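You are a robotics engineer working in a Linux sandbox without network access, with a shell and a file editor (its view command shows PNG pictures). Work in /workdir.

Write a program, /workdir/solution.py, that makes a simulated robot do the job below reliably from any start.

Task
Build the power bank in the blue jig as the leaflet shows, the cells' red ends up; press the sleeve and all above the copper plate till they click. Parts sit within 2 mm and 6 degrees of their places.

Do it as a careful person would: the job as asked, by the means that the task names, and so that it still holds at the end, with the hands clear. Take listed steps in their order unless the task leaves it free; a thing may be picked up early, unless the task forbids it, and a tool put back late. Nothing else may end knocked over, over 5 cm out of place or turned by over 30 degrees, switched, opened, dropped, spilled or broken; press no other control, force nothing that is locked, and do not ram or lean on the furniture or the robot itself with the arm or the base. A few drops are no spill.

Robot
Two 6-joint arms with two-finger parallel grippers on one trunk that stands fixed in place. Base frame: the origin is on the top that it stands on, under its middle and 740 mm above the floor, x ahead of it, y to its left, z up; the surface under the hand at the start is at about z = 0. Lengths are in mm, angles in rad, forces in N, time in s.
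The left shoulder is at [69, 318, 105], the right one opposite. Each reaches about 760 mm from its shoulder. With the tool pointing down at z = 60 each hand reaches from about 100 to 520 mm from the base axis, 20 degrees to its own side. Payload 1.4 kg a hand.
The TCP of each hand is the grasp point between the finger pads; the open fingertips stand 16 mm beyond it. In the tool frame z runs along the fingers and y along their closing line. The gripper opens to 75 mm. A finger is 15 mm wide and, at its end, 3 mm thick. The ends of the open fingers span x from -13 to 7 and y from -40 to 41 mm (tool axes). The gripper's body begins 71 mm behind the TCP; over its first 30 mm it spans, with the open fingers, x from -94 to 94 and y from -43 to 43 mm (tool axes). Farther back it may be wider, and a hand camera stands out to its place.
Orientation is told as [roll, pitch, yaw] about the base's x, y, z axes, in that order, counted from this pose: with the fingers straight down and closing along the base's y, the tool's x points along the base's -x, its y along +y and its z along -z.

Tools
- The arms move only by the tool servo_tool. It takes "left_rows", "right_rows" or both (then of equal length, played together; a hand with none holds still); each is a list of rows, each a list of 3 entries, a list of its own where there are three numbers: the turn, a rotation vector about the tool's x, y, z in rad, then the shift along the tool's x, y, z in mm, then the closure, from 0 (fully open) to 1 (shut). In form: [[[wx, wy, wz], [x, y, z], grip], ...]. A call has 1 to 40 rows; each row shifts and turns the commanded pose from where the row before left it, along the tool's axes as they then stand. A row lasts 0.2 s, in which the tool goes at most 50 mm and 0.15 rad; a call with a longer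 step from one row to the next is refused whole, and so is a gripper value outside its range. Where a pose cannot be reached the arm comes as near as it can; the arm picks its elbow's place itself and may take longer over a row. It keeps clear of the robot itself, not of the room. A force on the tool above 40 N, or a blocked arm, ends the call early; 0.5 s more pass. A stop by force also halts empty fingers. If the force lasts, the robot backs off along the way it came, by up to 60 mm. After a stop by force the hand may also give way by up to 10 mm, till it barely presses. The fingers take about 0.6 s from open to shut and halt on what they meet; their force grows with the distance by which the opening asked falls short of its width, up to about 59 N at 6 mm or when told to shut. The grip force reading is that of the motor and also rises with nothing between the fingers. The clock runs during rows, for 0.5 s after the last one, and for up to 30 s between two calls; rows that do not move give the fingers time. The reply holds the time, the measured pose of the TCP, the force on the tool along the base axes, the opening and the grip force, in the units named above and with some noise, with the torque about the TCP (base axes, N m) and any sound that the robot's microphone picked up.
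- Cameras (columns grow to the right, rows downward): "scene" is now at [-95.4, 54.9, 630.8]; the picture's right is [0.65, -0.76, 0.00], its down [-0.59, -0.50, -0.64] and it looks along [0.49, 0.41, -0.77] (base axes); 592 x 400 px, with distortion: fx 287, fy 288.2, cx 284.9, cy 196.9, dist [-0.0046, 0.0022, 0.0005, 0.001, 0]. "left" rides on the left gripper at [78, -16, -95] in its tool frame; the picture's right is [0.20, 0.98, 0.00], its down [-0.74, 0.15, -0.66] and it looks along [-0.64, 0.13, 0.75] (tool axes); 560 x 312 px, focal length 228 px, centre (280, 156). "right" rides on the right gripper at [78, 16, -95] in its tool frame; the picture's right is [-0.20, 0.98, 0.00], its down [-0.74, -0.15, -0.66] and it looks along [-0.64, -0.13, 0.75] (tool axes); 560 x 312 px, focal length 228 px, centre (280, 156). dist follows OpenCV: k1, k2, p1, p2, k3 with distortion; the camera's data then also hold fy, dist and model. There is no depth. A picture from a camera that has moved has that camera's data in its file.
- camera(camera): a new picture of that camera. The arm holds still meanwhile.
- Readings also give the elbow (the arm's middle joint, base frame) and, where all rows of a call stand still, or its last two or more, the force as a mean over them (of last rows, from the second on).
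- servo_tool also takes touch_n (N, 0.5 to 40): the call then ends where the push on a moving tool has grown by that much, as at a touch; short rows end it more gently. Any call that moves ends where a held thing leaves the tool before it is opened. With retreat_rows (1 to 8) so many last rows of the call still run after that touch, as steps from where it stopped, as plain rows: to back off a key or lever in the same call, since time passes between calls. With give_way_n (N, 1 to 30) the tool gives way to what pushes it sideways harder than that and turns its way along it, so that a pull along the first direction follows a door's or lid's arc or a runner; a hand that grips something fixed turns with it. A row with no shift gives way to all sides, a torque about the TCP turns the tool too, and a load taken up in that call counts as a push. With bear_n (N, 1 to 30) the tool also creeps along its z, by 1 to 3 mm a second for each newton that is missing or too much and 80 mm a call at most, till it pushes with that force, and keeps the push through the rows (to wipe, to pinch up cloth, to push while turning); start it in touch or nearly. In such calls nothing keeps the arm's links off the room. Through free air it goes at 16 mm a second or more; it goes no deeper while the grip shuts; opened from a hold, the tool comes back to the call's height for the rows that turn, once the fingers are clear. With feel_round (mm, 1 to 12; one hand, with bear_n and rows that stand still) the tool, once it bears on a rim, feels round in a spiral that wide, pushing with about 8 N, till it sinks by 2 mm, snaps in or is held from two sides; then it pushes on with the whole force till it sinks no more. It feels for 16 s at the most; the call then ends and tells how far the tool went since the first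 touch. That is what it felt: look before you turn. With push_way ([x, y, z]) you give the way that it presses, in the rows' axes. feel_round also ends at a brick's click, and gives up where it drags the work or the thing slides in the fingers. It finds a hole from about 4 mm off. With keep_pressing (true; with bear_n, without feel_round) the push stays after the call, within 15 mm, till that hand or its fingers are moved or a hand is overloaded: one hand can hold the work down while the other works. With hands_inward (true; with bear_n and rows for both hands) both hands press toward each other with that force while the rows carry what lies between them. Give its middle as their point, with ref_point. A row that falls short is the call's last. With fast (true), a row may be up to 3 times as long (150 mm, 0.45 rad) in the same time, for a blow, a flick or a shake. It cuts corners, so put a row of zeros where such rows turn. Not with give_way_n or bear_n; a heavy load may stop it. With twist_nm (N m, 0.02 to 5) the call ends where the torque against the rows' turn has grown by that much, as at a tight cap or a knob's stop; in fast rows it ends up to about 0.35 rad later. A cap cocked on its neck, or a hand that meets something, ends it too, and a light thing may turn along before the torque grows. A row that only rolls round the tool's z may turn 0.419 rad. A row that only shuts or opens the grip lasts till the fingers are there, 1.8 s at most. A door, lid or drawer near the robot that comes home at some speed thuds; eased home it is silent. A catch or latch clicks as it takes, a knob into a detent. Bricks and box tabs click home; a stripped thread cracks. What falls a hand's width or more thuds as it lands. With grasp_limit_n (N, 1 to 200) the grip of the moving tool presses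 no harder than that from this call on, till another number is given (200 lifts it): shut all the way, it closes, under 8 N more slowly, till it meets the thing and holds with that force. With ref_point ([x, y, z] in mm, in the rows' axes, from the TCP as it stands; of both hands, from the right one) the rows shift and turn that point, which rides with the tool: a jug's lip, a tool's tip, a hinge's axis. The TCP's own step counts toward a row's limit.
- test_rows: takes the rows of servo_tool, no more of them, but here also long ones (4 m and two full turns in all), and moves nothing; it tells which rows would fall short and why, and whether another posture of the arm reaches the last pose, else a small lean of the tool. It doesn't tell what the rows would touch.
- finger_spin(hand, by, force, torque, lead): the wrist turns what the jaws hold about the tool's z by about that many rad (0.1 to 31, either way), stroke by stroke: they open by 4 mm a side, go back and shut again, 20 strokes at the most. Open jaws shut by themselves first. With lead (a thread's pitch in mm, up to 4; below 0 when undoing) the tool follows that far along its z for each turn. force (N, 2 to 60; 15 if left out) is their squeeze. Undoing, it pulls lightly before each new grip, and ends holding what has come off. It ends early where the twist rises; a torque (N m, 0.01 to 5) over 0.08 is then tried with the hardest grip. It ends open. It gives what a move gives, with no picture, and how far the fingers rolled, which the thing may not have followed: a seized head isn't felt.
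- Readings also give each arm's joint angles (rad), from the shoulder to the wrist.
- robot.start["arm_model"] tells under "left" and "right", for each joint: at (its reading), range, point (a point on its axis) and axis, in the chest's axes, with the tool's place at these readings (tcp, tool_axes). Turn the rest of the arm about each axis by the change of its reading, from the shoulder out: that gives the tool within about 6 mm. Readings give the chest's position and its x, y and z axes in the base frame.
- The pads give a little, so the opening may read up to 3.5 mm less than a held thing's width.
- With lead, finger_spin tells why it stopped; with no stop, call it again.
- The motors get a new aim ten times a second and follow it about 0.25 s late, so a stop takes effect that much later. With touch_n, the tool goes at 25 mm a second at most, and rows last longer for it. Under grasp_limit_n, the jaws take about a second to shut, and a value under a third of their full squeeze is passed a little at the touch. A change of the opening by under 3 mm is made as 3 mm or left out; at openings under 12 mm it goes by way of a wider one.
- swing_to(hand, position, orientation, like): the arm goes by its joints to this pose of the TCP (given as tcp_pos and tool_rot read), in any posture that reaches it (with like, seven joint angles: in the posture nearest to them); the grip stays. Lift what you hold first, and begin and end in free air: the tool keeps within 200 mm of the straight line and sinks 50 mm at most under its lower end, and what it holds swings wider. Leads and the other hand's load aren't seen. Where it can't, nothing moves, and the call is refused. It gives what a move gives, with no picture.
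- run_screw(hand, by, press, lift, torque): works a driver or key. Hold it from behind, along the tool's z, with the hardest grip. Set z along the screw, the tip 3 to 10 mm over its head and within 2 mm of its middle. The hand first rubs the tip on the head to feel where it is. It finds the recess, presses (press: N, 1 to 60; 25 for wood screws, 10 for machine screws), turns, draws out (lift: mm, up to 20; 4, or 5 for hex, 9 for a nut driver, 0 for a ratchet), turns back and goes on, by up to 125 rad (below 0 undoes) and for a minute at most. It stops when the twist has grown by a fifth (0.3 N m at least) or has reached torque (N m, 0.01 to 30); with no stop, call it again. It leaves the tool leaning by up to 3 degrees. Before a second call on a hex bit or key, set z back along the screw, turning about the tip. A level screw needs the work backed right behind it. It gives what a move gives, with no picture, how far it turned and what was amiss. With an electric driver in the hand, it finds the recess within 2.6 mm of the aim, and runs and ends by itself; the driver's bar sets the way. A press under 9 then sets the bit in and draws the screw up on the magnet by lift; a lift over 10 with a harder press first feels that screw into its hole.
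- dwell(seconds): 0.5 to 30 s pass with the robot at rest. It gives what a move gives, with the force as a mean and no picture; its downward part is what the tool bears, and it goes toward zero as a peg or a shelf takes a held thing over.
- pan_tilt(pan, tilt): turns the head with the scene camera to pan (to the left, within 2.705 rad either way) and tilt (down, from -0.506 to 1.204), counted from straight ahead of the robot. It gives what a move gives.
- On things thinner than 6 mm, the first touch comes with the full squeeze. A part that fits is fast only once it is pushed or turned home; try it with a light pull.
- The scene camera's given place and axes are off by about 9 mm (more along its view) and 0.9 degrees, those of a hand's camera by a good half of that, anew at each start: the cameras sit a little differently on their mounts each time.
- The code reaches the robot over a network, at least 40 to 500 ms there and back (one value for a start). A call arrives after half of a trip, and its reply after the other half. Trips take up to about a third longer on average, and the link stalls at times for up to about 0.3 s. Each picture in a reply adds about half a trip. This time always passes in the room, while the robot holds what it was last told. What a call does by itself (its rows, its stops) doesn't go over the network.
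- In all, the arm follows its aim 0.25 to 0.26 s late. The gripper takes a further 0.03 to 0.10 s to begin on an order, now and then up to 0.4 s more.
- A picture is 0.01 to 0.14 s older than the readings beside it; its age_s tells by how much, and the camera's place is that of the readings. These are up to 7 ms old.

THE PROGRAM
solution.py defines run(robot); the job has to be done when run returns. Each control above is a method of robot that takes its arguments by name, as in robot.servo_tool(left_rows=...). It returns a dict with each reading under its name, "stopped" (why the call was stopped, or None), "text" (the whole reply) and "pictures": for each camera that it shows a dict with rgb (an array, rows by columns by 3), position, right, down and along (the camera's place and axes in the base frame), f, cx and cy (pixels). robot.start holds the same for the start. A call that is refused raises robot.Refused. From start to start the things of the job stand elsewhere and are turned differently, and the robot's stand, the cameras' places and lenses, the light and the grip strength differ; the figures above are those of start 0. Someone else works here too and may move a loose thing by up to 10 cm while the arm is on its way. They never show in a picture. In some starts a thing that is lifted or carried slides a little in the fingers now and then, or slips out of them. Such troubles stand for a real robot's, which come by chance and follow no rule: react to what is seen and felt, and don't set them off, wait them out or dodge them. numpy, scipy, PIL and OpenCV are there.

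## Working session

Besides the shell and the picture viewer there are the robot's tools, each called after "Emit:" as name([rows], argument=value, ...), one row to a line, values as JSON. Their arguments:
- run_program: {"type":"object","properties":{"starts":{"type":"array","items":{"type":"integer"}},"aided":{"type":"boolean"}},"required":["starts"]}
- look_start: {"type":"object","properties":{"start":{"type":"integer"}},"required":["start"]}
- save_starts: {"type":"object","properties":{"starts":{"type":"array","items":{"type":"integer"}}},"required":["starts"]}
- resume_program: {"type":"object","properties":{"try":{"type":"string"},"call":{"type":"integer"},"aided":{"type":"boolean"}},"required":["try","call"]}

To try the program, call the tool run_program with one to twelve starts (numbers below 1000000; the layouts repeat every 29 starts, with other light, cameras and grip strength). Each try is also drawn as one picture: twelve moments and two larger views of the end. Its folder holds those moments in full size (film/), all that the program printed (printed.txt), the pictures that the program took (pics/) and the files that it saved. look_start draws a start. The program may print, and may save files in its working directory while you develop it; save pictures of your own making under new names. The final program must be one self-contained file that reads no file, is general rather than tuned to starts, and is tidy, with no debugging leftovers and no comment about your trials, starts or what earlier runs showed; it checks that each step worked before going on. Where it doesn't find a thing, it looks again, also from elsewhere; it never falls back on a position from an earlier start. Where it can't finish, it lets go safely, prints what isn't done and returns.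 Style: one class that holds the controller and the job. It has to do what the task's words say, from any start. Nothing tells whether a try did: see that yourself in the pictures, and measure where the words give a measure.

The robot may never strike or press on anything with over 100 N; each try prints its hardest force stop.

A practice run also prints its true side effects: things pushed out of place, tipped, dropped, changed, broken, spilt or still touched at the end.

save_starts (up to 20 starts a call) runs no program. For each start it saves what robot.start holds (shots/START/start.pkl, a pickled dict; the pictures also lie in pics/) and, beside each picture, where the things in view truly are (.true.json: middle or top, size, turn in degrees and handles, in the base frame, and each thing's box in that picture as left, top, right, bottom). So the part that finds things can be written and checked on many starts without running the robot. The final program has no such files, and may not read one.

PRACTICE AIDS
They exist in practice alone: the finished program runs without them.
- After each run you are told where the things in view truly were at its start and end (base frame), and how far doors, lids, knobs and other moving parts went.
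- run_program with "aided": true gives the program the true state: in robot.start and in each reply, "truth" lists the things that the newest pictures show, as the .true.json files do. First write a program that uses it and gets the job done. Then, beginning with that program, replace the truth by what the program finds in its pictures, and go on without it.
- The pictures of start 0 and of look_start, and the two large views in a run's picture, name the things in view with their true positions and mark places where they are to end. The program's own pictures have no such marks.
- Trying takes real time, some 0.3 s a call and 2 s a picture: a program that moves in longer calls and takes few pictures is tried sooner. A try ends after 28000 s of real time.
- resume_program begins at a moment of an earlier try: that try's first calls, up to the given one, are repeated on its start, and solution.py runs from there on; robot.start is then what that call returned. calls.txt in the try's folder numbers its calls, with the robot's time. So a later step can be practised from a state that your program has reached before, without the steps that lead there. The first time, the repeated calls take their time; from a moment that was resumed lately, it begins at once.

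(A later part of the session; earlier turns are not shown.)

```bash
cd /workdir && cat src/20_vision.py
```

```text
    # ------------------------------------------------------------------ models

    @staticmethod
    def rim_of(layer):
        """The corners of a layer's outline, counter-clockwise."""
        radius = min(layer.corner, layer.length / 2, layer.width / 2)
        half = np.array([layer.length, layer.width]) / 2 - radius
        steps = int(np.clip(radius * 2, 4, 12)) if radius else 0
        points = []
        for quarter, signs in enumerate(((1, 1), (-1, 1), (-1, -1), (1, -1))):
            angles = (quarter + np.linspace(0, 1, steps + 1)) * np.pi / 2
            points += list(half * signs + radius * np.c_[np.cos(angles), np.sin(angles)])
        points = np.array(points) + (layer.x, layer.y)
        return points[norm(points - np.roll(points, 1, 0)) > 1e-6]

    def model_of(self, layers):
        """A shape's height map, for sight lines and clearances, and samples of its edges."""
        half = np.max([[abs(k.x) + k.length / 2, abs(k.y) + k.width / 2] for k in layers], 0) + 1
        heights = np.full(np.ceil(half[::-1] * 2 * GRID).astype(int), -1.0, np.float32)
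        paints, rims, posts = np.full(heights.shape, 99, np.uint8), [], []
        for index, layer in enumerate(layers):
            points = self.rim_of(layer)
            polygon, colour = [np.int32(((points + half) * GRID - 0.5) * 16)], list(COLOURS).index(layer.colour)
            level = layer.high if layer.kind != "hole" else layer.low or -1
            if layer.kind != "mark" and level > heights[int((layer.y + half[1]) * GRID), int((layer.x + half[0]) * GRID)] or layer.kind == "hole":
                cv2.fillPoly(heights, polygon, level, shift=4)
            cv2.fillPoly(paints, polygon, 99 if layer.kind == "hole" and layer.length < 60 or level < 0 else colour, shift=4)
            sides = np.roll(points, -1, 0) - points
            normals = unit(sides[:, ::-1] * (1, -1)) * (-1 if layer.kind == "hole" else 1)
            along = np.r_[0, np.cumsum(norm(sides))]
            count = int(max(12, along[-1] / SPACING))
            marks = (np.arange(count) + 0.5) * along[-1] / count
            side = np.searchsorted(along, marks) - 1
            places = points[side] + unit(sides[side]) * (marks - along[side])[:, None]
            outline = layer.kind != "hole" and (index == 0 or layer.colour != layers[0].colour)
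            outline = outline and layer.colour not in ("steel", "wood")
            tags = [layer.low, layer.high, colour, outline, index]
            rims.append(np.c_[places, normals[side], np.tile(tags, (count, 1))])
            if layer.kind == "solid" and layer.high - layer.low > 3:
                posts.append(np.c_[points, normals, np.tile(tags, (len(points), 1)),
                                   np.roll(normals, 1, 0)])
        top, spots = max(k.high for k in layers), []
        for colour in np.setdiff1d(paints, 99):
            cells = np.argwhere(cv2.erode(np.uint8(paints == colour), np.ones((7, 7))))
            cells = cells[self.chance.permutation(len(cells))[:len(cells) // 400 + 16]]
            spots.append(np.c_[(cells[:, ::-1] + 0.5) / GRID - half, heights[tuple(cells.T)], np.full(len(cells), colour)])
        return Record(half=half, top=top, heights=heights, inner=cv2.erode(heights, np.ones((4, 4))),
                      rims=np.vstack(rims), posts=np.vstack(posts or [np.zeros((0, 11))]),
                      spots=np.vstack(spots), radius=norm(half - 1), boxes=self.boxes_of(layers), skin=self.skin_of(layers[0], top))

    def skin_of(self, layer, top):
        """Points on the hull of a shape, for its clearance while it is carried."""
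        corners = self.rim_of(layer)
        sides = zip(corners, np.roll(corners, -1, 0))
        rim = np.vstack([np.linspace(a, b, int(norm(b - a) / 8) + 1, endpoint=False) for a, b in sides])
        rim = rim[::2] if layer.length < 30 else rim
        return np.vstack([np.c_[rim, np.full(len(rim), z)] for z in np.linspace(layer.low, top, int(top / 25) + 2)])

    @staticmethod
    def height_at(model, heights, points):
        cells = ((points[..., :2] + model.half) * GRID).astype(int)
        return heights[np.clip(cells[..., 1], 0, heights.shape[0] - 1),
                       np.clip(cells[..., 0], 0, heights.shape[1] - 1)]

    def hides(self, name, place, eye, points):
        """Which of the points the shape hides from the eye."""
        model, back = self.models[name], inverse(place)
        start = carry(back, points)
        ray = unit(carry(back, eye) - start) + 1e-9
        limits = (np.array([np.r_[-model.half, 0], np.r_[model.half, model.top]])[:, None] - start) / ray
        near = np.maximum(limits.min(0).max(1), 1.0)
        far = np.minimum(limits.max(0).min(1), norm(eye - points))
        hidden = far > near
        if hidden.any():
            near, far = near[hidden, None], far[hidden, None]
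            steps = near + (far - near) * np.linspace(0, 1, int((far - near).max() / 1.2) + 2)
            path = start[hidden, None] + steps[..., None] * ray[hidden, None]
            below = path[..., 2] < self.height_at(model, model.inner, path) - 0.2
            hidden[hidden] = (below & (path[..., 2] > 0.2)).any(1)
        return hidden

    @staticmethod
    def finger_corners(opening):
        """The corners of both fingers' sections: front inner, front outer, back outer, back inner."""
        corners = FINGER[:, [[1, 3, 0], [1, 4, 0], [2, 4, 0], [2, 3, 0]]] + Y * opening / 2
        return np.array([corners, corners * (1, -1, 1)])

    def finger_edges(self, opening):
        """Edge rows of the open fingers' outline, in the tool frame."""
        rows = []
        for corners in self.finger_corners(opening):
            line = corners[[2, 1, 0, 0, 0, 1, 2], [1, 1, 1, 0, 3, 3, 3]]
            for first, second, count in zip(line, line[1:], (10, 14, 3, 6, 14, 8)):
                points = first + (np.arange(count)[:, None] + 0.5) / count * (second - first)
                tags = np.r_[unit(second - first), corners[1].mean(0) - (first + second) / 2,
                             list(COLOURS).index("finger"), 1, 0]
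                rows.append(np.c_[points, np.tile(tags, (count, 1))])
        return np.vstack(rows)

    def edges_of(self, name, place, view):
        """Rows of point, tangent, way into the shape, colour, outline flag, layer for its edges."""
        rows = self.finger_edges(view.opening) if name == "fingers" else self.own_edges(name, place, view)
        rows[:, :9] = (rows[:, :9].reshape(-1, 3) @ place[:3, :3].T).reshape(-1, 9)
        rows[:, :3] += place[:3, 3]
        return rows

    def own_edges(self, name, place, view):
        model, eye = self.models[name], carry(inverse(place), view.pose[:3, 3])
        scale = view.f / norm(eye - Z * model.top / 2)
        rims = model.rims[::int(max(1, 2.2 / (SPACING * scale)))]
        normal = np.c_[rims[:, 2:4], np.zeros(len(rims))]
        tangent, tags = np.cross(Z, normal), rims[:, 6:9]
        low, high = np.c_[rims[:, :2], rims[:, 4]], np.c_[rims[:, :2], rims[:, 5]]
        facing = (unit(eye - high) * normal).sum(1)
        wall = facing * (rims[:, 5] - rims[:, 4]) * scale
        above, under = eye[2] > rims[:, 5], (eye[2] < 0) & (rims[:, 4] == 0)
        upper = np.c_[high, tangent, np.where(above[:, None], -normal, -Z), tags]
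        upper[(wall > 0) & above, 10] = 0
        lower = np.c_[low, tangent, np.where(wall[:, None] > 0, Z, -normal), tags]
        lower[(wall > 0) & under, 10] = 0
        rows = [upper[np.where(above, (wall <= 0) | (wall > 2.2), wall > 0)], lower[(wall > 0) | under]]
        posts = model.posts
        sight = unit(eye[:2] - posts[:, :2])
        after, before = (sight * posts[:, 2:4]).sum(1), (sight * posts[:, 9:11]).sum(1)
        for post in posts[after * before < 0]:
            count = int(max(2, (post[5] - post[4]) * min(1 / SPACING, scale / 2.5)))
            inward = np.r_[-post[2:4] - post[9:11], 0]
            inward -= unit(np.r_[eye[:2] - post[:2], 0]) * (inward[:2] @ unit(eye[:2] - post[:2]))
            levels = post[4] + (post[5] - post[4]) * (np.arange(count) + 0.5) / count
            rows.append(np.c_[np.tile(post[:2], (count, 1)), levels,
                              np.tile(np.r_[Z, inward, post[6:9]], (count, 1))])
        return np.vstack(rows)

    # ------------------------------------------------------------------ pictures

    def view_of(self, camera, picture):
        rgb, f = np.asarray(picture["rgb"]), picture["f"]
        centre = np.array([picture["cx"], picture["cy"]]) - 0.5
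        if "dist" in picture:
            lens = np.array([[f, 0, centre[0]], [0, picture["fy"], centre[1]], [0, 0, 1]])
            even = np.array([[f, 0, centre[0]], [0, f, centre[1]], [0, 0, 1]])
            rgb = cv2.undistort(rgb, lens, np.array(picture["dist"], float), None, even)
        image = cv2.GaussianBlur(rgb.astype(np.float32), (0, 0), 0.5)
        logs = np.log(cv2.GaussianBlur(image, (0, 0), 0.5) + 10)
        tones = np.dstack([logs[..., 0] - logs[..., 1], logs[..., 2] - logs[..., 1], logs.mean(2)])
        sample = tones[::3, ::3].reshape(-1, 3)
        casts = self.casts.setdefault(camera, [])
        wood = np.array([0.16, -0.29, 4.75])
        for _ in range(4):
            near = sample[(norm(sample[:, :2] - wood[:2]) < 0.11) & (sample[:, 2] > 3.9)]
            wood = np.median(near, 0) if len(near) > 300 else wood
        casts.append(wood)
        tones -= np.median(casts, 0) - (0.16, -0.29, 0)
        left, _, right = np.linalg.svd(np.c_[picture["right"], picture["down"], picture["along"]])
        told = pose(picture["position"], left @ right)
        return Record(camera=camera, image=image, tones=tones, f=f, centre=centre, told=told,
                      pose=told, free=np.ones(rgb.shape[:2], np.uint8), maps={}, seen=[])

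    def mask_fingers(self, view):
        view.free[:] = 1
        rail = np.array(list(itertools.product((-30, 12), (-62, 62), (-60, -70))))
        pieces = [corners[k:k + 2].reshape(-1, 3) for corners in self.finger_corners(view.opening)
                  for k in range(len(FINGER) - 2)]
        for piece in pieces + [rail]:
            cv2.fillConvexPoly(view.free, cv2.convexHull(np.int32(
                np.rint(self.project(view, carry(view.tool, piece))))), 0)
        view.free = cv2.erode(view.free, np.ones((7, 7)))

    @staticmethod
    def project(view, points):
        local = (points - view.pose[:3, 3]) @ view.pose[:3, :3]
        return view.centre + view.f * local[..., :2] / np.maximum(local[..., 2:], 5)

    @staticmethod
    def unproject(view, pixel, height):
        ray = view.pose[:3, :3] @ np.r_[(np.asarray(pixel) - view.centre) / view.f, 1]
        return view.pose[:3, 3] + ray * (height - view.pose[2, 3]) / min(ray[2], -0.02)

    @staticmethod
    def lookup(image, pixels, *first):
        cells = np.rint(pixels).astype(int)
        return image[(*first, np.clip(cells[..., 1], 0, image.shape[len(first)] - 1),
                      np.clip(cells[..., 0], 0, image.shape[len(first) + 1] - 1))]

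    @staticmethod
    def likeness(tones, colour):
        """How well tones match a colour (a name or an array of indices), from 0 to 1."""
        ranges = np.array(COLOURS[colour]) if isinstance(colour, str) else COLOUR_TABLE[colour]
        outside = np.maximum(ranges[..., 0] - tones, tones - ranges[..., 1]) / (0.08, 0.08, 0.25)
        return np.clip(1 - outside.max(-1), 0, 1)

    def colour_map(self, view, colour):
        if colour not in view.maps:
            tones = view.tones
            if colour == "glint":
                light = np.uint8(np.clip(tones[::2, ::2, 2] * 80 + 128, 0, 255))
                round_about = cv2.resize(cv2.medianBlur(light, 21), view.free.shape[::-1]) / 80 - 1.6
                tones = tones - round_about[..., None] * Z
            view.maps[colour] = np.float32(self.likeness(tones, colour))
        return view.maps[colour]

    @staticmethod
    def edge_maps(view):
        """Edge strength in eight directions, widened by a pixel."""
        if "edges" not in view.maps:
            across, down = (cv2.Sobel(view.image, -1, *order) / 8 for order in ((1, 0), (0, 1)))
            light, maps = view.image.mean(2) + 30, []
            for angle in np.arange(8) * np.pi / 8:
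                normal = norm(across * np.cos(angle) + down * np.sin(angle))
                tangent = norm(down * np.cos(angle) - across * np.sin(angle))
                strength = np.float32(np.maximum(normal - tangent, 0) / light) ** 2
                strength = cv2.dilate(strength / (strength + EDGE ** 2), np.ones((3, 3)))
                maps.append(cv2.GaussianBlur(strength, (0, 0), 0.7))
            view.maps["edges"] = np.array(maps)
        return view.maps["edges"]

    def seen_edges(self, view, parts, place, others=()):
        """The edge samples of a rigid group that the view shows, with their pixels and normals."""
        placed = [(name, place @ offset) for name, offset in parts]
        rows = np.vstack([self.edges_of(name, where, view) for name, where in placed])
        total = len(rows)
        for name, where in placed + list(others):
            if name in self.models:
                rows = rows[~self.hides(name, where, view.pose[:3, 3], rows[:, :3])]
                total = len(rows) if any(where is own for _, own in placed) else total
        pixels = self.project(view, rows[:, :3])
        along = self.project(view, rows[:, :3] + 0.1 * rows[:, 3:6]) - pixels
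        normals = unit(along[:, ::-1] * (1, -1))
        inward = ((self.project(view, rows[:, :3] + 0.1 * rows[:, 6:9]) - pixels) * normals).sum(1)
        normals[inward > 0] *= -1
        shown = ((pixels > 2) & (pixels < np.array(view.free.shape[::-1]) - 3)).all(1)
        shown &= self.lookup(view.free, pixels) > 0
        return Record(rows=rows[shown], pixels=pixels[shown], normals=normals[shown],
                      share=shown.sum() / max(total, 1))

    def edge_offers(self, view, seen, reach):
        """Offsets along each sample's normal at which the picture has an edge, and their merit."""
        steps = np.arange(-reach - 2, reach + 2.1, 0.5)
        path = np.float32(seen.pixels[:, None] + steps[:, None] * seen.normals[:, None])
        tangent = np.float32(seen.normals[:, None, ::-1] * (1, -1))
        profile = sum(cv2.remap(view.image, path + shift * tangent, None, cv2.INTER_LINEAR,
                                borderMode=cv2.BORDER_REPLICATE) for shift in (-1, 0, 1)) / 3
        slope = norm(profile[:, 2:] - profile[:, :-2])
        before, peak, after = slope[:, 2:-4], slope[:, 3:-3], slope[:, 4:-2]
        offsets = steps[4:-4] + 0.25 * (before - after) / np.minimum(before - 2 * peak + after, -1e-6)
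        strength = (peak / (profile[:, 4:-4].mean(2) + 30)) ** 2
        tones = cv2.remap(view.tones, path, None, cv2.INTER_LINEAR, borderMode=cv2.BORDER_REPLICATE)
        like = self.likeness(tones, seen.rows[:, 9].astype(int)[:, None])
        inside = np.maximum(like[:, :-8], like[:, 1:-7])
        merit = strength / (strength + EDGE ** 2) * (0.1 + 0.9 * inside)
        merit *= np.where(seen.rows[:, 10:11] > 0, 1 - 0.6 * like[:, 8:], 0.7)
        return offsets, merit * ((peak > before) & (peak >= after))

    @staticmethod
    def slopes(view, seen, origin):
        """How far each sample moves along its normal, in pixels, for a twist about the origin."""
        local = (seen.rows[:, :3] - view.pose[:3, 3]) @ view.pose[:3, :3]
        push = np.c_[seen.normals, -(seen.normals * local[:, :2]).sum(1) / local[:, 2]]
        push = (push * view.f / local[:, 2:]) @ view.pose[:3, :3].T
        return np.c_[np.cross(seen.rows[:, :3] - origin, push), push]

    def fit(self, view, parts, start, doubt, others=(), first=None, widths=(2.0, 1.0, 0.6)):
        """Fits a rigid group's edges to the view, from a pose with the covariance `doubt`."""
        place = start if first is None else first
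        prior = np.linalg.inv(doubt)
        found = Record(pose=place, doubt=doubt, weight=np.zeros((6, 6)), score=0.0, share=0.0, count=0)
        for width in widths:
            seen = self.seen_edges(view, parts, place, others)
            if len(seen.rows) < 6:
                return found
            offsets, merit = self.edge_offers(view, seen, np.ceil(2 * width + 1))
            slopes, shift = self.slopes(view, seen, place[:3, 3]), np.zeros(6)
            noise = 0.35 ** 2 * max(1.0, len(slopes) / 30)
            for _ in range(4):
                pull = merit * np.exp(-0.5 * ((offsets - (slopes @ shift)[:, None]) / width) ** 2)
                best = np.arange(len(pull)), pull.argmax(1)
                weight = slopes.T * pull[best] @ slopes / noise
                shift = np.linalg.solve(weight + prior, slopes.T @ (pull[best] * offsets[best]) / noise
                                        + prior @ gap(place, start))
            place = nudge(place, shift)
        return Record(pose=place, doubt=np.linalg.inv(weight + prior), weight=weight, share=seen.share,
                      score=pull[best].sum() / np.where(seen.rows[:, 10] > 0, 1, 0.7).sum(),
                      count=len(slopes), seen=seen, pull=pull[best], miss=offsets[best] - slopes @ shift)

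    def search(self, view, parts, start, reach, swing, others=(), axes=np.eye(3)):
        """The best few poses within `reach` along two axes and `swing` round the third."""
        step = 2.4 * norm(start[:3, 3] - view.pose[:3, 3]) / view.f
        radius = max(self.models[name].radius if name in self.models else 50 for name, _ in parts)
        line = np.arange(-np.ceil(reach / step), np.ceil(reach / step) + 1) * step
        shifts = np.array(list(itertools.product(line, line))) @ axes[:, :2].T
        count = int(np.ceil(swing * radius / (1.5 * step)))
        edges, found = self.edge_maps(view), []
        for angle in np.linspace(-swing, swing, 2 * count + 1):
            place = nudge(start, np.r_[axes[:, 2] * angle, 0, 0, 0])
            seen = self.seen_edges(view, parts, place, others)
            if len(seen.rows) < 6:
                continue
            some = np.unique(np.linspace(0, len(seen.rows) - 1, 130).astype(int))
            rows, normals = seen.rows[some], seen.normals[some]
            pixels = self.project(view, rows[:, :3] + shifts[:, None])
            way = np.rint(np.arctan2(normals[:, 1], normals[:, 0]) * 8 / np.pi).astype(int) % 8
            merit = self.lookup(edges, pixels, way)
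            for index in np.unique(rows[:, 9]).astype(int):
                own, like = rows[:, 9] == index, self.colour_map(view, list(COLOURS)[index])
                inside, outside = (self.lookup(like, pixels[:, own] + k * normals[own]) for k in (-2.0, 2.5))
                merit[:, own] *= (0.1 + 0.9 * inside) * np.where(rows[own, 10] > 0, 1 - 0.6 * outside, 0.7)
            scores = np.where(self.lookup(view.free, pixels) > 0, merit, 0.2).mean(1)
            found += [(scores[k], nudge(place, np.r_[0, 0, 0, shifts[k]])) for k in np.argsort(-scores)[:6]]
        best = []
        for _, place in sorted(found, key=lambda entry: -entry[0]):
            apart = (gap(place, other) * np.r_[[radius] * 3, 1, 1, 1] for other in best)
            if all(norm(twist) > 2.5 * step for twist in apart):
                best.append(place)
                if len(best) == 3:
                    break
        return best

    def fill(self, view, name, place, others=()):
        """How well the faces of a shape show their colours, from 0 to 1."""
        model, eye = self.models[name], carry(inverse(place), view.pose[:3, 3])
        scale = view.f / norm(eye)
        walls = model.rims[(model.rims[:, 8] == 0) & (model.rims[:, 6] != list(COLOURS).index("steel"))][::3]
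        facing = (unit(eye - np.c_[walls[:, :2], walls[:, 5]])[:, :2] * walls[:, 2:4]).sum(1)
        walls = walls[(facing > 0.3) & (facing * (walls[:, 5] - walls[:, 4]) * scale > 4)]
        spots = np.vstack([np.c_[walls[:, :2], walls[:, 4:6] @ (1 - k, k), walls[:, 6]] for k in (0.4, 0.7)]
                          + [model.spots] * int(unit(eye - Z * model.top)[2] > 0.3))
        points = carry(place, spots[:, :3])
        pixels = self.project(view, points)
        shown = (self.lookup(view.free, pixels) > 0) & ((pixels > 0) & (pixels < view.free.shape[::-1])).all(1)
        for other, where in [(name, place)] + list(others):
            shown[shown] = ~self.hides(other, where, view.pose[:3, 3], points[shown])
        colours = spots[shown, 3].astype(int)
        like = self.likeness(self.lookup(view.tones, pixels[shown]), colours)
        each = [like[colours == colour].mean() for colour in np.unique(colours) if (colours == colour).sum() > 5]
        return like.mean() * (0.4 + 0.6 * min(1.0, min(each) / 0.5)) if each else 0.8

    def grade(self, view, parts, found, others=()):
        """Gives a fit its quality, from its edges and from the colours of its first part."""
        found.fill = self.fill(view, parts[0][0], found.pose @ parts[0][1], others)
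        found.quality = found.score * found.fill ** 1.5 * min(1.0, found.count / 15)
        return found

    def locate(self, view, parts, start, doubt, reach, swing, others=()):
        """Searches round a pose and fits the most promising places; gives the best fit."""
        fits = [self.grade(view, parts, self.fit(view, parts, start, doubt, others, first), others)
                for first in self.search(view, parts, start, reach, swing, others) or [start]]
        return max(fits, key=lambda found: found.quality)
```

```bash
cd /workdir && cat src/40_survey.py src/60_job.py src/90_run.py dev/mixin.py dev/vis.py tools/replay.py tools/build.py tools/gt.py
```

```text
    # ------------------------------------------------------------------ things

    def add(self, name, place, loft=0.3, wobble=0.0, proof=1.0):
        """Enters a thing, with the doubt in its height and tilt. Records compare by their number."""
        self.count += 1
        self.things.append(Record(number=self.count, name=name, pose=place, level=place[2, 3], loft=loft,
                                  wobble=wobble, proof=proof, built=False, slot=None))
        return self.things[-1]

    def middle(self, thing):
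        return carry(thing.pose, Z * self.models[thing.name].top / 2)

    def around(self, thing=None):
        """The other things, as shapes that may hide one."""
        return [(other.name, other.pose) for other in self.things if other is not thing and other.name != "tray"]

    def missing(self):
        """The names of the parts of which too few are known for sure."""
        names = [thing.name for thing in self.things if thing.proof >= SURE]
        return [name for name in PARTS if names.count(name) < (CELLS if name == "cell" else 1)]

    def look(self, arm):
        view = self.view_of(arm.name, self.robot.camera(camera=arm.name)["pictures"][arm.name])
        view.joints, view.opening = self.joints_for(arm, view.told @ inverse(arm.mount)), arm.opening
        arm.joints = view.joints
        self.place_view(view)
        self.mask_fingers(view)
        return view

    def shows(self, view, point, limit=360):
        pixel, ray = self.project(view, point), point - view.pose[:3, 3]
        inside = (pixel > -15).all() and (pixel < np.array(view.free.shape[::-1]) + 15).all()
        return inside and norm(ray) < limit and ray @ view.pose[:3, 2] > 40

    def sight(self, view, thing, least=3.0):
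        """Looks for a known thing in a view, as far round its place as that is in doubt."""
        parts, others, doubt = [(thing.name, np.eye(4))], self.around(thing), self.doubt_in(view, thing)
        reach = 2.5 * np.sqrt(np.diag(doubt)[3:].max())
        first, widths = thing.pose, (2, 1, 0.6)
        if max(reach, least) > 3:
            swing = 0 if self.models[thing.name].radius < 15 else min(2.5 * doubt[2, 2] ** 0.5, 0.25)
            doubt = doubt + spread(0, least / 2, least / 2, 0)
            first = self.locate(view, parts, first, doubt, np.clip(reach, least, 70), swing, others).pose
            widths = (3, 2, 1, 0.6) if reach > 20 else widths
        return self.grade(view, parts, self.fit(view, parts, thing.pose, doubt, others, first, widths), others)

    def review(self, view, things):
        """Sights things in a view; what it confirms gains proof and serves the calibration."""
        for thing in things:
            if self.shows(view, self.middle(thing)):
                found = self.sight(view, thing)
                self.say("  sight", thing.name, thing.number, found.score, found.fill, found.quality, found.share, gap(thing.pose, found.pose)[2:] * [57, 1, 1, 1])
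                if found.share > 0.5 and not thing.built:
                    thing.proof = min(thing.proof + (found.quality - FAIR) * found.share, 1.0)
                if found.share > 0.4 and found.quality > FAIR:
                    self.note(view, thing, found)
                elif thing.proof < 0 and thing is not self.jig:
                    self.things.remove(thing)
        if view.seen:
            self.calibrate()
            self.place_view(view)

    def cover(self, view, mask, points, margin=2):
        """Blanks the hull of some points in a mask of the view."""
        points = points[(points - view.pose[:3, 3]) @ view.pose[:3, 2] > 15]
        if len(points) > 2:
            hull = cv2.convexHull(np.int32(np.rint(self.project(view, points))))
            cv2.fillConvexPoly(mask, hull, 0)
            cv2.polylines(mask, [hull], True, 0, 2 * margin)

    def unexplained(self, view):
        """A mask of what a view shows of the table, but for the known things that fill their outline."""
        mask, corners = view.free.copy(), np.array(list(itertools.product((-1, 1), repeat=3)))
        for place, half, _ in self.fixtures(self.arms[view.camera]):
            if max(half) < 400:
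                edges = np.linspace(corners * (1, 1, -1), corners, 8).reshape(-1, 3)
                self.cover(view, mask, carry(place, edges * half * (0.85, 0.85, 1)), 0)
        for thing in self.things:
            if thing.name not in ("jig", "bottom cap", "rack", "tray") and thing.proof >= SURE:
                self.cover(view, mask, carry(thing.pose, self.models[thing.name].skin))
        return mask

    def blobs(self, view, colour, mask, least=6):
        """The pixels of each patch of a colour, the largest first."""
        patches = np.uint8(self.colour_map(view, colour) > 0.6) & mask
        if colour == "grey":
            patches = cv2.morphologyEx(patches, cv2.MORPH_OPEN, np.ones((7, 7)))
        count, labels, stats, _ = cv2.connectedComponentsWithStats(patches)
        large = sorted((k for k in range(1, count) if stats[k, 4] >= least), key=lambda k: -stats[k, 4])
        return [np.argwhere(labels == k)[:, ::-1] for k in large[:40]]

    def lying(self, name, point, yaw):
        """The pose of a round part on its side, with its middle over a point and its top along a yaw."""
        model = self.models[name]
        return flat(*point, yaw) @ pose((-model.top / 2, 0, model.half[0] - 1), turn(Y * np.pi / 2))

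    def guesses(self, view, name, blob, height):
        """The poses that a patch suggests for a part, each with how far to search in yaw."""
        part = PARTS[name]
        spot = self.unproject(view, blob.mean(0), part.level + height)[:2]
        points = np.array([self.unproject(view, pixel, part.level + min(height, 9))[:2] for pixel in blob[::len(blob) // 60 + 1]])
        axis = np.linalg.eigh(np.cov(points.T))[1][:, 1]
        yaw = np.arctan2(axis[1], axis[0])
        if part.turns:
            yaw -= np.pi / 2 * (name == "port cover")
            swing = np.pi / 2 if height > 15 else 0.35
            return [(flat(*spot, part.level, yaw + k * np.pi), swing) for k in range(3 - part.turns)]
        yaws = yaw + np.arange(0, 6.2, np.pi if name == "cell" else np.pi / 4) if height < 40 else []
        return [(flat(*spot), 0)] + [(self.lying(name, (*points.mean(0), 0), yaw), 0) for yaw in yaws]

    def on_table(self, point):
        return (-60 < point[0] < self.jig.pose[0, 3] + 340 and -400 < point[1] - self.jig.pose[1, 3] < 560
                and self.distances(self.boxes(self.walls), np.r_[point[:2], 5, 0][None]).min() > 3)

    def discover(self, view, name, mask):
        """Looks for more parts of one kind in the unexplained parts of a view."""
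        part, model = PARTS[name], self.models[name]
        small = model.radius < 15 and name != "cell"
        loft, wobble = (5.0, 4.0) if small else (1.0 if part.level else 0.3, 0.0)
        for colour, height, size in part.cues:
            for blob in self.blobs(view, colour, mask):
                spot = self.unproject(view, blob.mean(0), part.level + height)
                ray = spot - view.pose[:3, 3]
                extent = np.sqrt(len(blob) * (unit(ray) @ view.pose[:3, 2]) ** 3) * norm(ray) / view.f
                if not (0.5 < extent / size < 1.7 and norm(ray) < 360 and self.on_table(spot)) or self.lookup(mask, blob).mean() < 0.5:
                    continue
                doubt = spread(wobble + 0.3, 20, 10, loft + 0.7)
                reach = 4 if model.radius < 15 else 10 + height / 3
                found = max((self.locate(view, [(name, np.eye(4))], place, doubt, reach, swing, self.around())
                             for place, swing in self.guesses(view, name, blob, height)), key=lambda fit: fit.quality * min(1, fit.share + 0.3))
                self.say("  guess", name, colour, extent / size, found.score, found.fill, found.quality, found.share, found.pose[:3, 3], found.pose[2, 2])
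                if found.quality > FAIR + 0.05 and found.share > 0.6 and self.claim(view, name, found, loft, wobble):
                    self.cover(view, mask, carry(found.pose, model.skin))

    def rested(self, name, place, level):
        """The pose on a level support that is nearest to a fitted one."""
        if abs(place[2, 2]) > 0.7:
            return flat(*place[:2, 3], level, yaw_of(place))
        middle = carry(place, Z * self.models[name].top / 2)
        return self.lying(name, (*middle[:2], level), np.arctan2(place[1, 2], place[0, 2]))

    def claim(self, view, name, found, loft, wobble):
        """Enters a newly fitted part, unless a better proven thing takes up its room."""
        thing = self.add(name, self.rested(name, found.pose, PARTS[name].level), loft, wobble, (found.quality - FAIR) * found.share)
        for other in self.things[:-1]:
            sizes = [min(self.models[each.name].half) - 1 for each in (thing, other)]
            inside = other.name in ("jig", "bottom cap", "rack", "tray") and sizes[0] < 15 or other.name == "tray"
            if norm((self.middle(thing) - self.middle(other))[:2]) < 0.8 * sum(sizes) and not inside:
                self.things.remove(thing if other.proof >= thing.proof or other.built else other)
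                if thing not in self.things:
                    return False
        self.note(view, thing, found)
        self.say("  NEW", name, thing.number, thing.proof)
        return True

    def scan(self, view):
        """Takes from a view all that it tells of the arm's errors and of the things on the table."""
        large = [thing for thing in self.things if self.models[thing.name].radius > 30]
        small = [thing for thing in self.things if thing not in large]
        self.review(view, large)
        self.review(view, small)
        mask = self.unexplained(view)
        for name in sorted(self.missing(), key=lambda name: -self.models[name].radius * self.models[name].top):
            self.discover(view, name, mask)
        self.calibrate(1)

    # ------------------------------------------------------------------ survey

    def find_jig(self, views):
        fits = []
        for view in views:
            for blob in self.blobs(view, "blue", view.free, 250)[:6]:
                place = self.unproject(view, blob.mean(0), 10)
                if 100 < place[0] < 450:
                    fits.append(self.locate(view, [("jig", np.eye(4))], flat(*place[:2], 0, -np.pi / 2),
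                                            spread(1, 10, 20, 8), 25, 0.2))
        best = max(fits, key=lambda found: found.score * found.share, default=None)
        if best is None or best.score < 0.25:
            return None
        return self.add("jig", flat(*best.pose[:2, 3], 0, yaw_of(best.pose)), 0.1)

    def find_walls(self, views, margin):
        """Boxes for the wall at the table's left end and for the leaflets that lean at its back."""
        x, y = self.jig.pose[:2, 3]
        ahead, across = np.arange(x + 170, x + 400, 2.0), np.arange(y - 1000, y + 800, 4.0)
        grid = np.dstack([*np.meshgrid(ahead, across, indexing="ij"), np.zeros((len(ahead), len(across)))])
        maps = {colour: np.max([cv2.remap(self.colour_map(view, colour), np.float32(self.project(view, grid)), None, cv2.INTER_LINEAR)
                                for view in views], 0) > 0.5 for colour in ("paper", "wood")}
        wall = max(across[maps["wood"].mean(0) > 0.3].max(initial=0), y + 450)
        boxes = [(pose((0, wall - margin + 500, 0)), (2000, 500, 2000), 0)]
        paper = cv2.morphologyEx(np.uint8(maps["paper"] & (across < wall - 30)), cv2.MORPH_OPEN, np.ones((2, 2)))
        count, labels, stats, _ = cv2.connectedComponentsWithStats(cv2.morphologyEx(paper, cv2.MORPH_CLOSE, np.ones((9, 9))))
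        for label in np.flatnonzero((stats[:, 2] > 40) & (stats[:, 1] + stats[:, 3] == len(ahead)))[1:]:
            hull = cv2.convexHull(np.argwhere(labels == label)[:, ::-1])
            sheet = cv2.fillConvexPoly(np.zeros_like(paper), hull, 1) > 0
            foot = np.where(sheet.any(0), ahead[sheet.argmax(0)], np.inf)
            front = foot < np.percentile(foot[sheet.any(0)], 25) + 14
            slope, offset = np.polyfit(across[front], foot[front], 1)
            low, high = across[front][[0, -1]]
            place = flat(offset + slope * (low + high) / 2, (low + high) / 2, 0, -slope) @ pose(axes=turn(Y * LEAFLET_LEAN))
            boxes.append((place @ pose((60 - margin, 0, 140)), (60, (high - low) / 2 + margin + 5, 200), 0))
        return boxes

    def viewpoint(self, arm, target, distance):
        """A random posture, or None, from which the camera has a point in front of the fingers."""
        outward = unit((target - arm.base) * (1, 1, 0))
        spot = carry(self.mount_of(arm), unit(np.array([0, -0.28, 1])) * distance)
        yaw, lean, roll = self.chance.uniform((-1.7, -0.3, -0.25), (1.7, 0.8, 0.25))
        axes = turn(np.cross(outward, Z) * lean) @ turn(outward * roll) @ turn(Z * (np.arctan2(*outward[1::-1]) + yaw)) @ DOWN
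        return self.reach(arm, pose(target - axes @ spot, axes), 0.08)

    def sight_fingers(self, view):
        free, view.free = view.free, np.ones_like(view.free)
        parts, doubt = [("fingers", np.eye(4))], spread(0.8, 0.8, 6, 6)
        fits = [self.fit(view, parts, view.tool, doubt, first=first, widths=(3, 2, 1, 0.6))
                for first in self.search(view, parts, view.tool, 14, 0, axes=view.pose[:3, :3])]
        found, view.free = max(fits, key=lambda found: found.score), free
        if found.score > 0.5:
            self.note(view, None, found)

    def study(self, arm):
        """Calibrates an arm on pictures of the jig and of its own fingers, which it returns."""
        views, target = [], self.jig.pose[:3, 3]
        for distance in (330, 270, 230, 200, 200):
            boxes, margin = self.obstacles(arm), min(self.slop(arm), 45) + 8
            postures = []
            for extra in np.repeat(np.arange(0, 200, 20), 60):
                joints = self.viewpoint(arm, target, distance + extra)
                if joints is not None and self.room(arm, joints, boxes, CRUISE - 5) > margin:
                    postures.append(joints)
                    if len(postures) == (25 if views else 1):
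                        break
            postures.sort(key=lambda joints: -min([norm((joints - view.joints) * (2, 1, 1, 1, 2, 0.6)) for view in views] + [9]))
            if any(self.travel(arm, joints) for joints in postures[:4]):
                views.append(self.look(arm))
                self.learn(views[-1])
        arm.last, arm.studied = views[-1], True
        return views

    def learn(self, view):
        self.sight_fingers(view)
        found = self.sight(view, self.jig)
        if found.quality > FAIR and found.share > 0.4:
            self.note(view, self.jig, found)
        self.calibrate(3)

    def rescan(self, view):
        """Scans a view that was taken before its arm was calibrated."""
        self.place_view(view)
        self.mask_fingers(view)
        view.seen[:] = [seen for seen in view.seen if not seen.thing]
        self.sightings = [sighting for sighting in self.sightings if sighting.seen]
        self.scan(view)

    def coverage(self, view, points):
        """How well a view shows each point of the table, from 0 to 1."""
        rays = points - view.pose[:3, 3]
        pixels = self.project(view, points)
        shown = ((pixels > 12) & (pixels < np.array(view.free.shape[::-1]) - 12)).all(1)
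        shown &= (self.lookup(view.free, pixels) > 0) & (-rays[:, 2] > 0.5 * norm(rays)) & (rays @ view.pose[:3, 2] > 50)
        return shown * np.clip((380 - norm(rays)) / 120, 0, 1)

    def build(self):
        self.survey()


def run(robot):
    PowerBank(robot).build()


# ---- dev only
import pickle, time, os, traceback
np.set_printoptions(precision=2, suppress=True, linewidth=200)
class Tap:
    def __init__(s, robot): s.r = robot; s.start = robot.start; s.Refused = robot.Refused; s.log = [('start', {}, robot.start)]; s.n = globals().get('CALL0', 0); s.pic = 0; s.out = open('log.txt', 'w')
    def __getattr__(s, name):
        def f(**kw):
            r = getattr(s.r, name)(**kw); s.n += 1; s.log.append((name, kw, r))
            if name == 'camera': s.pic += 1; print('   #%d PIC %d %s' % (s.n, s.pic, kw['camera']), file=s.out, flush=True)
            if name == 'servo_tool':
                h = 'left' if 'left_rows' in kw else 'right'; o = {k: v for k, v in kw.items() if 'rows' not in k}
                odd = {k: v for k, v in r.items() if not k.startswith(('left_', 'right_', 'chest', 'head', 'text', 'clock', 'pictures', 'stopped', 'truth')) and 'allow a turn' not in k}
                if r['stopped'] or odd or o: print('   #%d %s n=%d %s pos %s F %s op %s %s %s' % (s.n, h[0], len(kw[h + '_rows']), o, r[h + '_tcp_pos'], r[h + '_force'], r[h + '_opening'], r['stopped'] or '', odd or ''), file=s.out, flush=True)
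            return r
        return f
def _say(self, *a): print(*[round(float(x), 2) if isinstance(x, (float, np.floating)) else x for x in a], file=self.robot.out, flush=True)
PowerBank.say = _say
def _mark(self, tag):
    d = {k: v for k, v in self.__dict__.items() if k not in ('robot', 'models')}
    for a in self.arms.values():
        if a.last: a.last.maps = {}
    pickle.dump(d, open('state_%d.pkl' % self.robot.n, 'wb')); self.say('== MARK', self.robot.n, tag, 'cpu %.0f' % time.process_time(), 'wall %.0f' % (time.time() - T0))
PowerBank.mark = _mark
def run(robot):
    global T0
    T0 = time.time(); tap = Tap(robot); job = PowerBank(tap)
    try:
        if globals().get('STATE'):
            job.__dict__.update(pickle.load(open(STATE, 'rb')))
        job.build()
    except Exception:
        print(traceback.format_exc()[-1200:]); traceback.print_exc(file=tap.out)
    job.mark('end'); pickle.dump(tap.log, open('log.pkl', 'wb'))
import sys,pickle,numpy as np,cv2,glob,os,time
exec(''.join(open(f).read() for f in sorted(glob.glob('/workdir/src/[0-9]*.py'))))
np.set_printoptions(precision=2,suppress=True,linewidth=170)
I4=np.eye(4)
VERB=[0]
def _say(self,*a):
    if VERB[0]: print(*[round(float(x),2) if isinstance(x,(float,np.floating)) else x for x in a])
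PowerBank.say=_say;PowerBank.mark=lambda s,t:None
def rundir(run): return glob.glob(f'/workdir/runs/{run}*')[0]
def getlog(run): return pickle.load(open(rundir(run)+'/log.pkl','rb'))
def V(run=None,state=None):
    st=getlog(run)[0][2] if run else pickle.load(open('/workdir/shots/11/start.pkl','rb'))
    v=PowerBank(Record(start=st))
    if state:
        fs=sorted(glob.glob(rundir(run)+'/state_*.pkl'),key=lambda f:int(f.split('_')[-1][:-4]))
        v.__dict__.update(pickle.load(open(fs[-1] if state=='last' else rundir(run)+f'/state_{state}.pkl','rb')))
    return v
def loadviews(v,run,scene=False,only=None):
    L=getlog(run);last=L[0][2];out=[];k=0
    for n,kw,r in L:
        if 'clock' in r: last=r
        if n=='camera':
            k+=1
            if only and k not in only: continue
            for h,p in r['pictures'].items():
                if h=='scene' and not scene: continue
                w=v.view_of(h,p);w.name=f'{run[:3]}/{k}';w.k=k;w.truth=r.get('truth')
                if h!='scene':
                    arm=v.arms[h];w.joints=v.joints_for(arm,w.told@inverse(arm.mount));w.opening=last[h+'_opening'];v.place_view(w)
                out.append(w)
    return out
def overlay(v,view,fits,sc=3,pad=25,box=None,gam=.75,title='',dots=True,full=False):
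    px=np.vstack(([] if full else [f.seen.pixels for f in fits if f.count]) or [np.array([[0,0],[599,399]])])
    lo=np.maximum(px.min(0)-pad,0).astype(int);hi=np.minimum(px.max(0)+pad,view.free.shape[::-1]).astype(int)
    if box: sc=min(box[0]/(hi[0]-lo[0]),box[1]/(hi[1]-lo[1]))
    im=(255*np.clip(view.image[lo[1]:hi[1],lo[0]:hi[0]]/235,0,1)**gam).astype(np.uint8)[...,::-1]
    im=cv2.resize(im,None,fx=sc,fy=sc,interpolation=cv2.INTER_CUBIC)
    for f in fits:
        if not f.count or not dots: continue
        for p,w in zip(f.seen.pixels,f.pull):
            cv2.circle(im,tuple(np.rint(((p-lo+.5)*sc-.5)*16).astype(int)),14 if sc>1.6 else 6,(0,255,0) if w>.25 else (255,0,255),-1,cv2.LINE_AA,4)
    if view.camera!='scene': im=im[::-1,::-1].copy()
    cv2.putText(im,title,(3,12),0,.42,(0,255,255))
    return im
def tile(ims,cols,out='/workdir/view/a.png'):
    w=max(i.shape[1] for i in ims);h=max(i.shape[0] for i in ims)
    M=np.zeros((h*((len(ims)+cols-1)//cols),w*cols,3),np.uint8)
    for k,i in enumerate(ims): M[k//cols*h:k//cols*h+i.shape[0],k%cols*w:k%cols*w+i.shape[1]]=i
    cv2.imwrite(out,M)
"""replay.py run [v] : offline survey on logged pictures"""
exec(open('/workdir/dev/vis.py').read());exec(open('/workdir/tools/gt.py').read())
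def replay(run,study=5,upto=99):
    v=V(run);W=loadviews(v,run,True);S=[w for w in W if w.camera=='scene'];H=[w for w in W if w.camera!='scene']
    for a in v.arms.values(): a.joints=PARK
    v.jig=v.find_jig(S);v.walls=v.find_walls(S,0);n={h:[] for h in SIDE};first=None
    for w in H[:upto]:
        VERB[0] and print('PIC',w.name,w.camera)
        for a in v.arms.values(): a.joints=w.joints if a.name==w.camera else PARK
        v.place_view(w);v.mask_fingers(w);n[w.camera].append(w)
        if len(n[w.camera])<=study:
            v.learn(w)
            if min(map(len,n.values()))==study:
                for u in n[w.camera]+n['left' if w.camera=='right' else 'right'][:study]:
                    VERB[0] and print('RE',u.name,u.camera)
                    for a in v.arms.values(): a.joints=u.joints if a.name==u.camera else PARK
                    v.rescan(u)
        elif min(map(len,n.values()))>=study: v.scan(w)
        if first is None and not v.missing(): first=w.k
    return v,W,first
def report(run,v,first):
    T=truth(int(rundir(run).split('start')[-1]),rundir(run));used=set();out=[];E=[]
    for n,p,t in T:
        c=[(norm(v.middle(x)-p),x) for x in v.things if x.name==n];d,x=min(c,key=lambda e:e[0],default=(999,None))
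        if d>20: out.append(f'MISS {n} {p} tilt {t["tilt"]}');continue
        used.add(x.number);E.append(v.middle(x)-p);til=np.degrees(np.arccos(x.pose[2,2]))
        if x.proof<.5 or abs(til-t['tilt'])>10 or (PARTS[n].turns and abs(wrap(np.degrees(yaw_of(x.pose))-t['yaw']-90*(n=='port cover')*0,360/PARTS[n].turns))>4): out.append(f'{n} proof {x.proof:.2f} tilt {til:.0f}/{t["tilt"]} yaw {np.degrees(yaw_of(x.pose)):.0f}/{t["yaw"]}')
    E=np.array(E);print(run,'complete at',first,'missing',v.missing(),'err mean',E.mean(0),'sd',E.std(0),'max',np.abs(E-E.mean(0)).max(0),'cpu %.0f'%time.process_time())
    for o in out+[f'extra {x.name} {v.middle(x).round()} {x.proof:.2f} up {x.pose[2,2]:.1f}' for x in v.things if x.number not in used and x.name!='jig']: print('    ',o)
if __name__=='__main__' and len(sys.argv)>1:
    VERB[0]='v' in sys.argv
    for run in [a for a in sys.argv[1:] if a!='v']:
        v,W,first=replay(run,7 if run.startswith('010') else 5);report(run,v,first)
        print('     walls',[(p[:3,3].round(),np.round(h[1])) for p,h,c in v.walls],'jig',v.jig.pose[:2,3])
"""build.py [final] [resume=RUN:CALL] [extra.py]"""
import sys,glob
s=''.join(open(f).read() for f in sorted(glob.glob('/workdir/src/[0-9]*.py')))
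a=sys.argv[1:]
if 'final' in a:
    import re
    s=re.sub(r'(?m)^ *self\.(say|mark)\(.*\n','',s)
else:
    s+=open('/workdir/dev/mixin.py').read()
    for o in a:
        if o.startswith('resume='):
            r,c=o[7:].split(':');s+=f"\nSTATE={glob.glob('/workdir/runs/'+r+'*')[0]+'/state_'+c+'.pkl'!r};CALL0={c}\n"
        if o.endswith('.py'): s+='\n'+open(o).read()
open('/workdir/solution.py','w').write(s);compile(s,'s','exec');print(len(s.splitlines()),'lines')
import json,glob,pickle,numpy as np
NAME={'round cell':'cell','copper contact plate':'copper plate','outer sleeve':'sleeve','charging board':'board','charge indicator':'indicator','torch module':'torch','button cap':'button'}
def truth(layout,run=None):
    T={}
    def put(L):
        for t in L:
            p=t['centre'];n=NAME.get(t['name'],t['name']);T.setdefault((n,round(p[0]/4),round(p[1]/4)) if n=='cell' else n,(n,np.array(p,float),t))
    for f in glob.glob(f'/workdir/shots/{layout%29}/pics/*.true.json'):
        d=json.load(open(f));put(d if isinstance(d,list) else d['things'])
    for r in ([run] if run else []):
        for n,k,rep in pickle.load(open(r+'/log.pkl','rb')): put(rep.get('truth') or [])
    out=[]
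    for n,p,t in T.values():
        if not any(n==m and np.linalg.norm(p-q)<6 for m,q,_ in out): out.append((n,p,t))
    return out
```

View /workdir/start0/pics/000_scene.png

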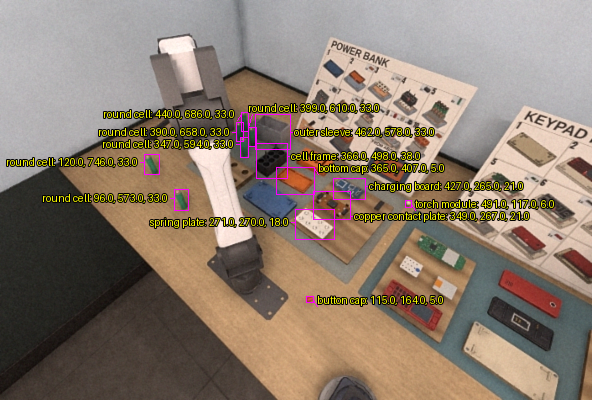

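```bash
cd /workdir && grep -n "def survey" -A48 runs/011_start35/solution.py; grep -n "def best_view" -A30 runs/011_start35/solution.py; ls view runs; cat shots/0/pics/000_scene.true.json | head -c 3000
```

```text
918:    def survey(self):
919-        for arm in self.arms.values():
920-            self.park(arm)
921-        views = [self.view_of("scene", self.robot.start["pictures"]["scene"])]
922-        for pan in (0.55, -0.45):
923-            self.robot.pan_tilt(pan=pan, tilt=0.95)
924-            views.append(self.view_of("scene", self.robot.camera(camera="scene")["pictures"]["scene"]))
925-        self.jig = self.find_jig(views)
926-        x, y = self.jig.pose[:2, 3]
927-        self.say("jig", x, y)
928-        self.walls = [(pose((0, y + 550 + 500, 0)), (2000, 500, 2000), 0),
929-                      (pose((x + 235, 0, 0), turn(Y * 0.54)) @ pose((500, 0, 0)), (500, 2000, 400), 0)]
930-        self.table = np.array([(a, b, 10) for a in np.arange(0, x + 290, 15) for b in np.arange(y - 350, y + 500, 15)], float)
931-        interest = np.exp(-norm(self.table - (x + 40, y + 40, 10)) / 400)
932-        near = sorted(self.arms.values(), key=lambda arm: norm(arm.base - self.jig.pose[:3, 3]))
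933-        for arm in near[::-1]:
934-            self.study(arm)
935-            if arm is near[1]:
936-                self.park(arm)
937-        busy = near[0]
938-        for _ in range(13):
939-            offers = [(worth * (1 if arm is busy else 0.6), arm, joints) for other in near for worth, arm, joints in self.best_view(other, interest)]
940-            for worth, arm, joints in sorted(offers, key=lambda offer: -offer[0]):
941-                if arm is not busy:
942-                    self.park(busy)
943-                    busy = arm
944-                if self.travel(arm, joints):
945-                    break
946-            view = self.look(arm)
947-            self.say("sweep", arm.name, worth, interest.sum())
948-            interest *= 1 - 0.9 * self.coverage(view, self.table)
949-        self.park(busy)
950-
951-    def build(self):
952-        self.survey()
953-
954-
955-def run(robot):
956-    PowerBank(robot).build()
957-
958-
959-# ---- dev only
960-import pickle, time, os, traceback
961-np.set_printoptions(precision=2, suppress=True, linewidth=200)
962-class Tap:
963-    def __init__(s, robot): s.r = robot; s.start = robot.start; s.Refused = robot.Refused; s.log = [('start', {}, robot.start)]; s.n = globals().get('CALL0', 0); s.pic = 0; s.out = open('log.txt', 'w')
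964-    def __getattr__(s, name):
965-        def f(**kw):
966-            r = getattr(s.r, name)(**kw); s.n += 1; s.log.append((name, kw, r))
906:    def best_view(self, arm, interest):
907-        """The postures of an arm that show most of what is of interest, each with its worth."""
908-        boxes, offers = self.obstacles(arm), []
909-        for target in self.table[self.chance.choice(len(interest), 500, p=interest / interest.sum())]:
910-            joints = self.viewpoints(arm, target, self.chance.uniform(190, 290))
911-            if joints is not None:
912-                view = Record(pose=self.tool_at(arm, joints) @ self.mount_of(arm), f=arm.last.f, centre=arm.last.centre, free=arm.last.free)
913-                offers.append((self.coverage(view, self.table) @ interest, arm, joints))
914-        offers.sort(key=lambda offer: -offer[0])
915-        free = (offer for offer in offers if self.room(arm, offer[2], boxes, CRUISE - 10) > 10)
916-        return list(itertools.islice(free, 3))
917-
918-    def survey(self):
919-        for arm in self.arms.values():
920-            self.park(arm)
921-        views = [self.view_of("scene", self.robot.start["pictures"]["scene"])]
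922-        for pan in (0.55, -0.45):
923-            self.robot.pan_tilt(pan=pan, tilt=0.95)
924-            views.append(self.view_of("scene", self.robot.camera(camera="scene")["pictures"]["scene"]))
925-        self.jig = self.find_jig(views)
926-        x, y = self.jig.pose[:2, 3]
927-        self.say("jig", x, y)
928-        self.walls = [(pose((0, y + 550 + 500, 0)), (2000, 500, 2000), 0),
929-                      (pose((x + 235, 0, 0), turn(Y * 0.54)) @ pose((500, 0, 0)), (500, 2000, 400), 0)]
930-        self.table = np.array([(a, b, 10) for a in np.arange(0, x + 290, 15) for b in np.arange(y - 350, y + 500, 15)], float)
931-        interest = np.exp(-norm(self.table - (x + 40, y + 40, 10)) / 400)
932-        near = sorted(self.arms.values(), key=lambda arm: norm(arm.base - self.jig.pose[:3, 3]))
933-        for arm in near[::-1]:
934-            self.study(arm)
935-            if arm is near[1]:
936-                self.park(arm)
runs:
002_start1
004_start11
005_start11
006_start11
007_start11
007_start12
007_start16
008_start11
009_start11
009_start41
010_start40
011_start35
011_start47
011_start48
011_start54

view:
a.png
b.png
c.png
m0.png
m12.png
m18.png
m24.png
m6.png
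med_left.png
med_right.png
{"time_s": 0.0, "things": [{"name": "bottom cap", "centre": [365.0, 407.0, 5.0], "size": [100.0, 56.0, 10.0], "yaw": -87.0, "tilt": 0, "foot_top_z": [0.0, 11.0], "box": [276, 167, 314, 194]}, {"name": "spring plate", "centre": [271.0, 270.0, 18.0], "size": [89.0, 45.0, 5.0], "yaw": -92.0, "tilt": 0, "foot_top_z": [16.0, 21.0], "box": [295, 209, 334, 239]}, {"name": "cell frame", "centre": [366.0, 498.0, 38.0], "size": [89.0, 45.0, 75.0], "yaw": 179.0, "tilt": 0, "foot_top_z": [0.0, 75.0], "box": [256, 143, 287, 178]}, {"name": "round cell", "centre": [440.0, 686.0, 33.0], "size": [18.0, 18.0, 65.0], "yaw": 8.0, "tilt": 0, "foot_top_z": [0.0, 65.0], "box": [241, 112, 248, 131]}, {"name": "round cell", "centre": [390.0, 658.0, 33.0], "size": [18.0, 18.0, 65.0], "yaw": -31.0, "tilt": 0, "foot_top_z": [0.0, 65.0], "box": [236, 122, 243, 141]}, {"name": "round cell", "centre": [96.0, 573.0, 33.0], "size": [18.0, 18.0, 65.0], "yaw": 85.0, "tilt": 0, "foot_top_z": [0.0, 65.0], "box": [174, 189, 188, 210]}, {"name": "round cell", "centre": [151.0, 509.0, 33.0], "size": [18.0, 18.0, 65.0], "yaw": -12.0, "tilt": 0, "foot_top_z": [0.0, 65.0]}, {"name": "round cell", "centre": [399.0, 610.0, 33.0], "size": [18.0, 18.0, 65.0], "yaw": -20.0, "tilt": 0, "foot_top_z": [0.0, 65.0], "box": [248, 127, 256, 146]}, {"name": "round cell", "centre": [347.0, 594.0, 33.0], "size": [18.0, 18.0, 65.0], "yaw": 9.0, "tilt": 0, "foot_top_z": [0.0, 65.0], "box": [240, 137, 248, 157]}, {"name": "round cell", "centre": [120.0, 746.0, 33.0], "size": [18.0, 18.0, 65.0], "yaw": 31.0, "tilt": 0, "foot_top_z": [0.0, 65.0], "box": [144, 154, 159, 174]}, {"name": "copper contact plate", "centre": [349.0, 267.0, 21.0], "size": [89.0, 45.0, 10.0], "yaw": -92.0, "tilt": 0, "foot_top_z":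 [16.0, 27.0], "box": [313, 191, 350, 219]}, {"name": "outer sleeve", "centre": [462.0, 578.0, 33.0], "size": [100.0, 56.0, 65.0], "yaw": -82.0, "tilt": 0, "foot_top_z": [0.0, 65.0], "box": [255, 114, 290, 149]}, {"name": "charging board", "centre": [427.0, 265.0, 21.0], "size": [80.0, 40.0, 10.0], "yaw": -92.0, "tilt": 0, "foot_top_z": [16.0, 26.0], "box": [333, 178, 365, 199]}, {"name": "charge indicator", "centre": [159.0, 454.0, 6.0], "size": [20.0, 20.0, 12.0], "yaw": 107.0, "tilt": 0, "foot_top_z": [0.0, 12.0]}, {"name": "torch module", "centre": [491.0, 117.0, 6.0], "size": [13.0, 13.0, 12.0], "yaw": -108.0, "tilt": 0, "foot_top_z": [0.0, 12.0], "box": [405, 200, 411, 207]}, {"name": "button cap", "centre": [115.0, 164.0, 5.0], "size": [10.0, 10.0, 14.0], "yaw": -119.0, "tilt": 90, "foot_top_z": [0.0, 10.0], "box": [306, 296, 313, 302]}]}
```

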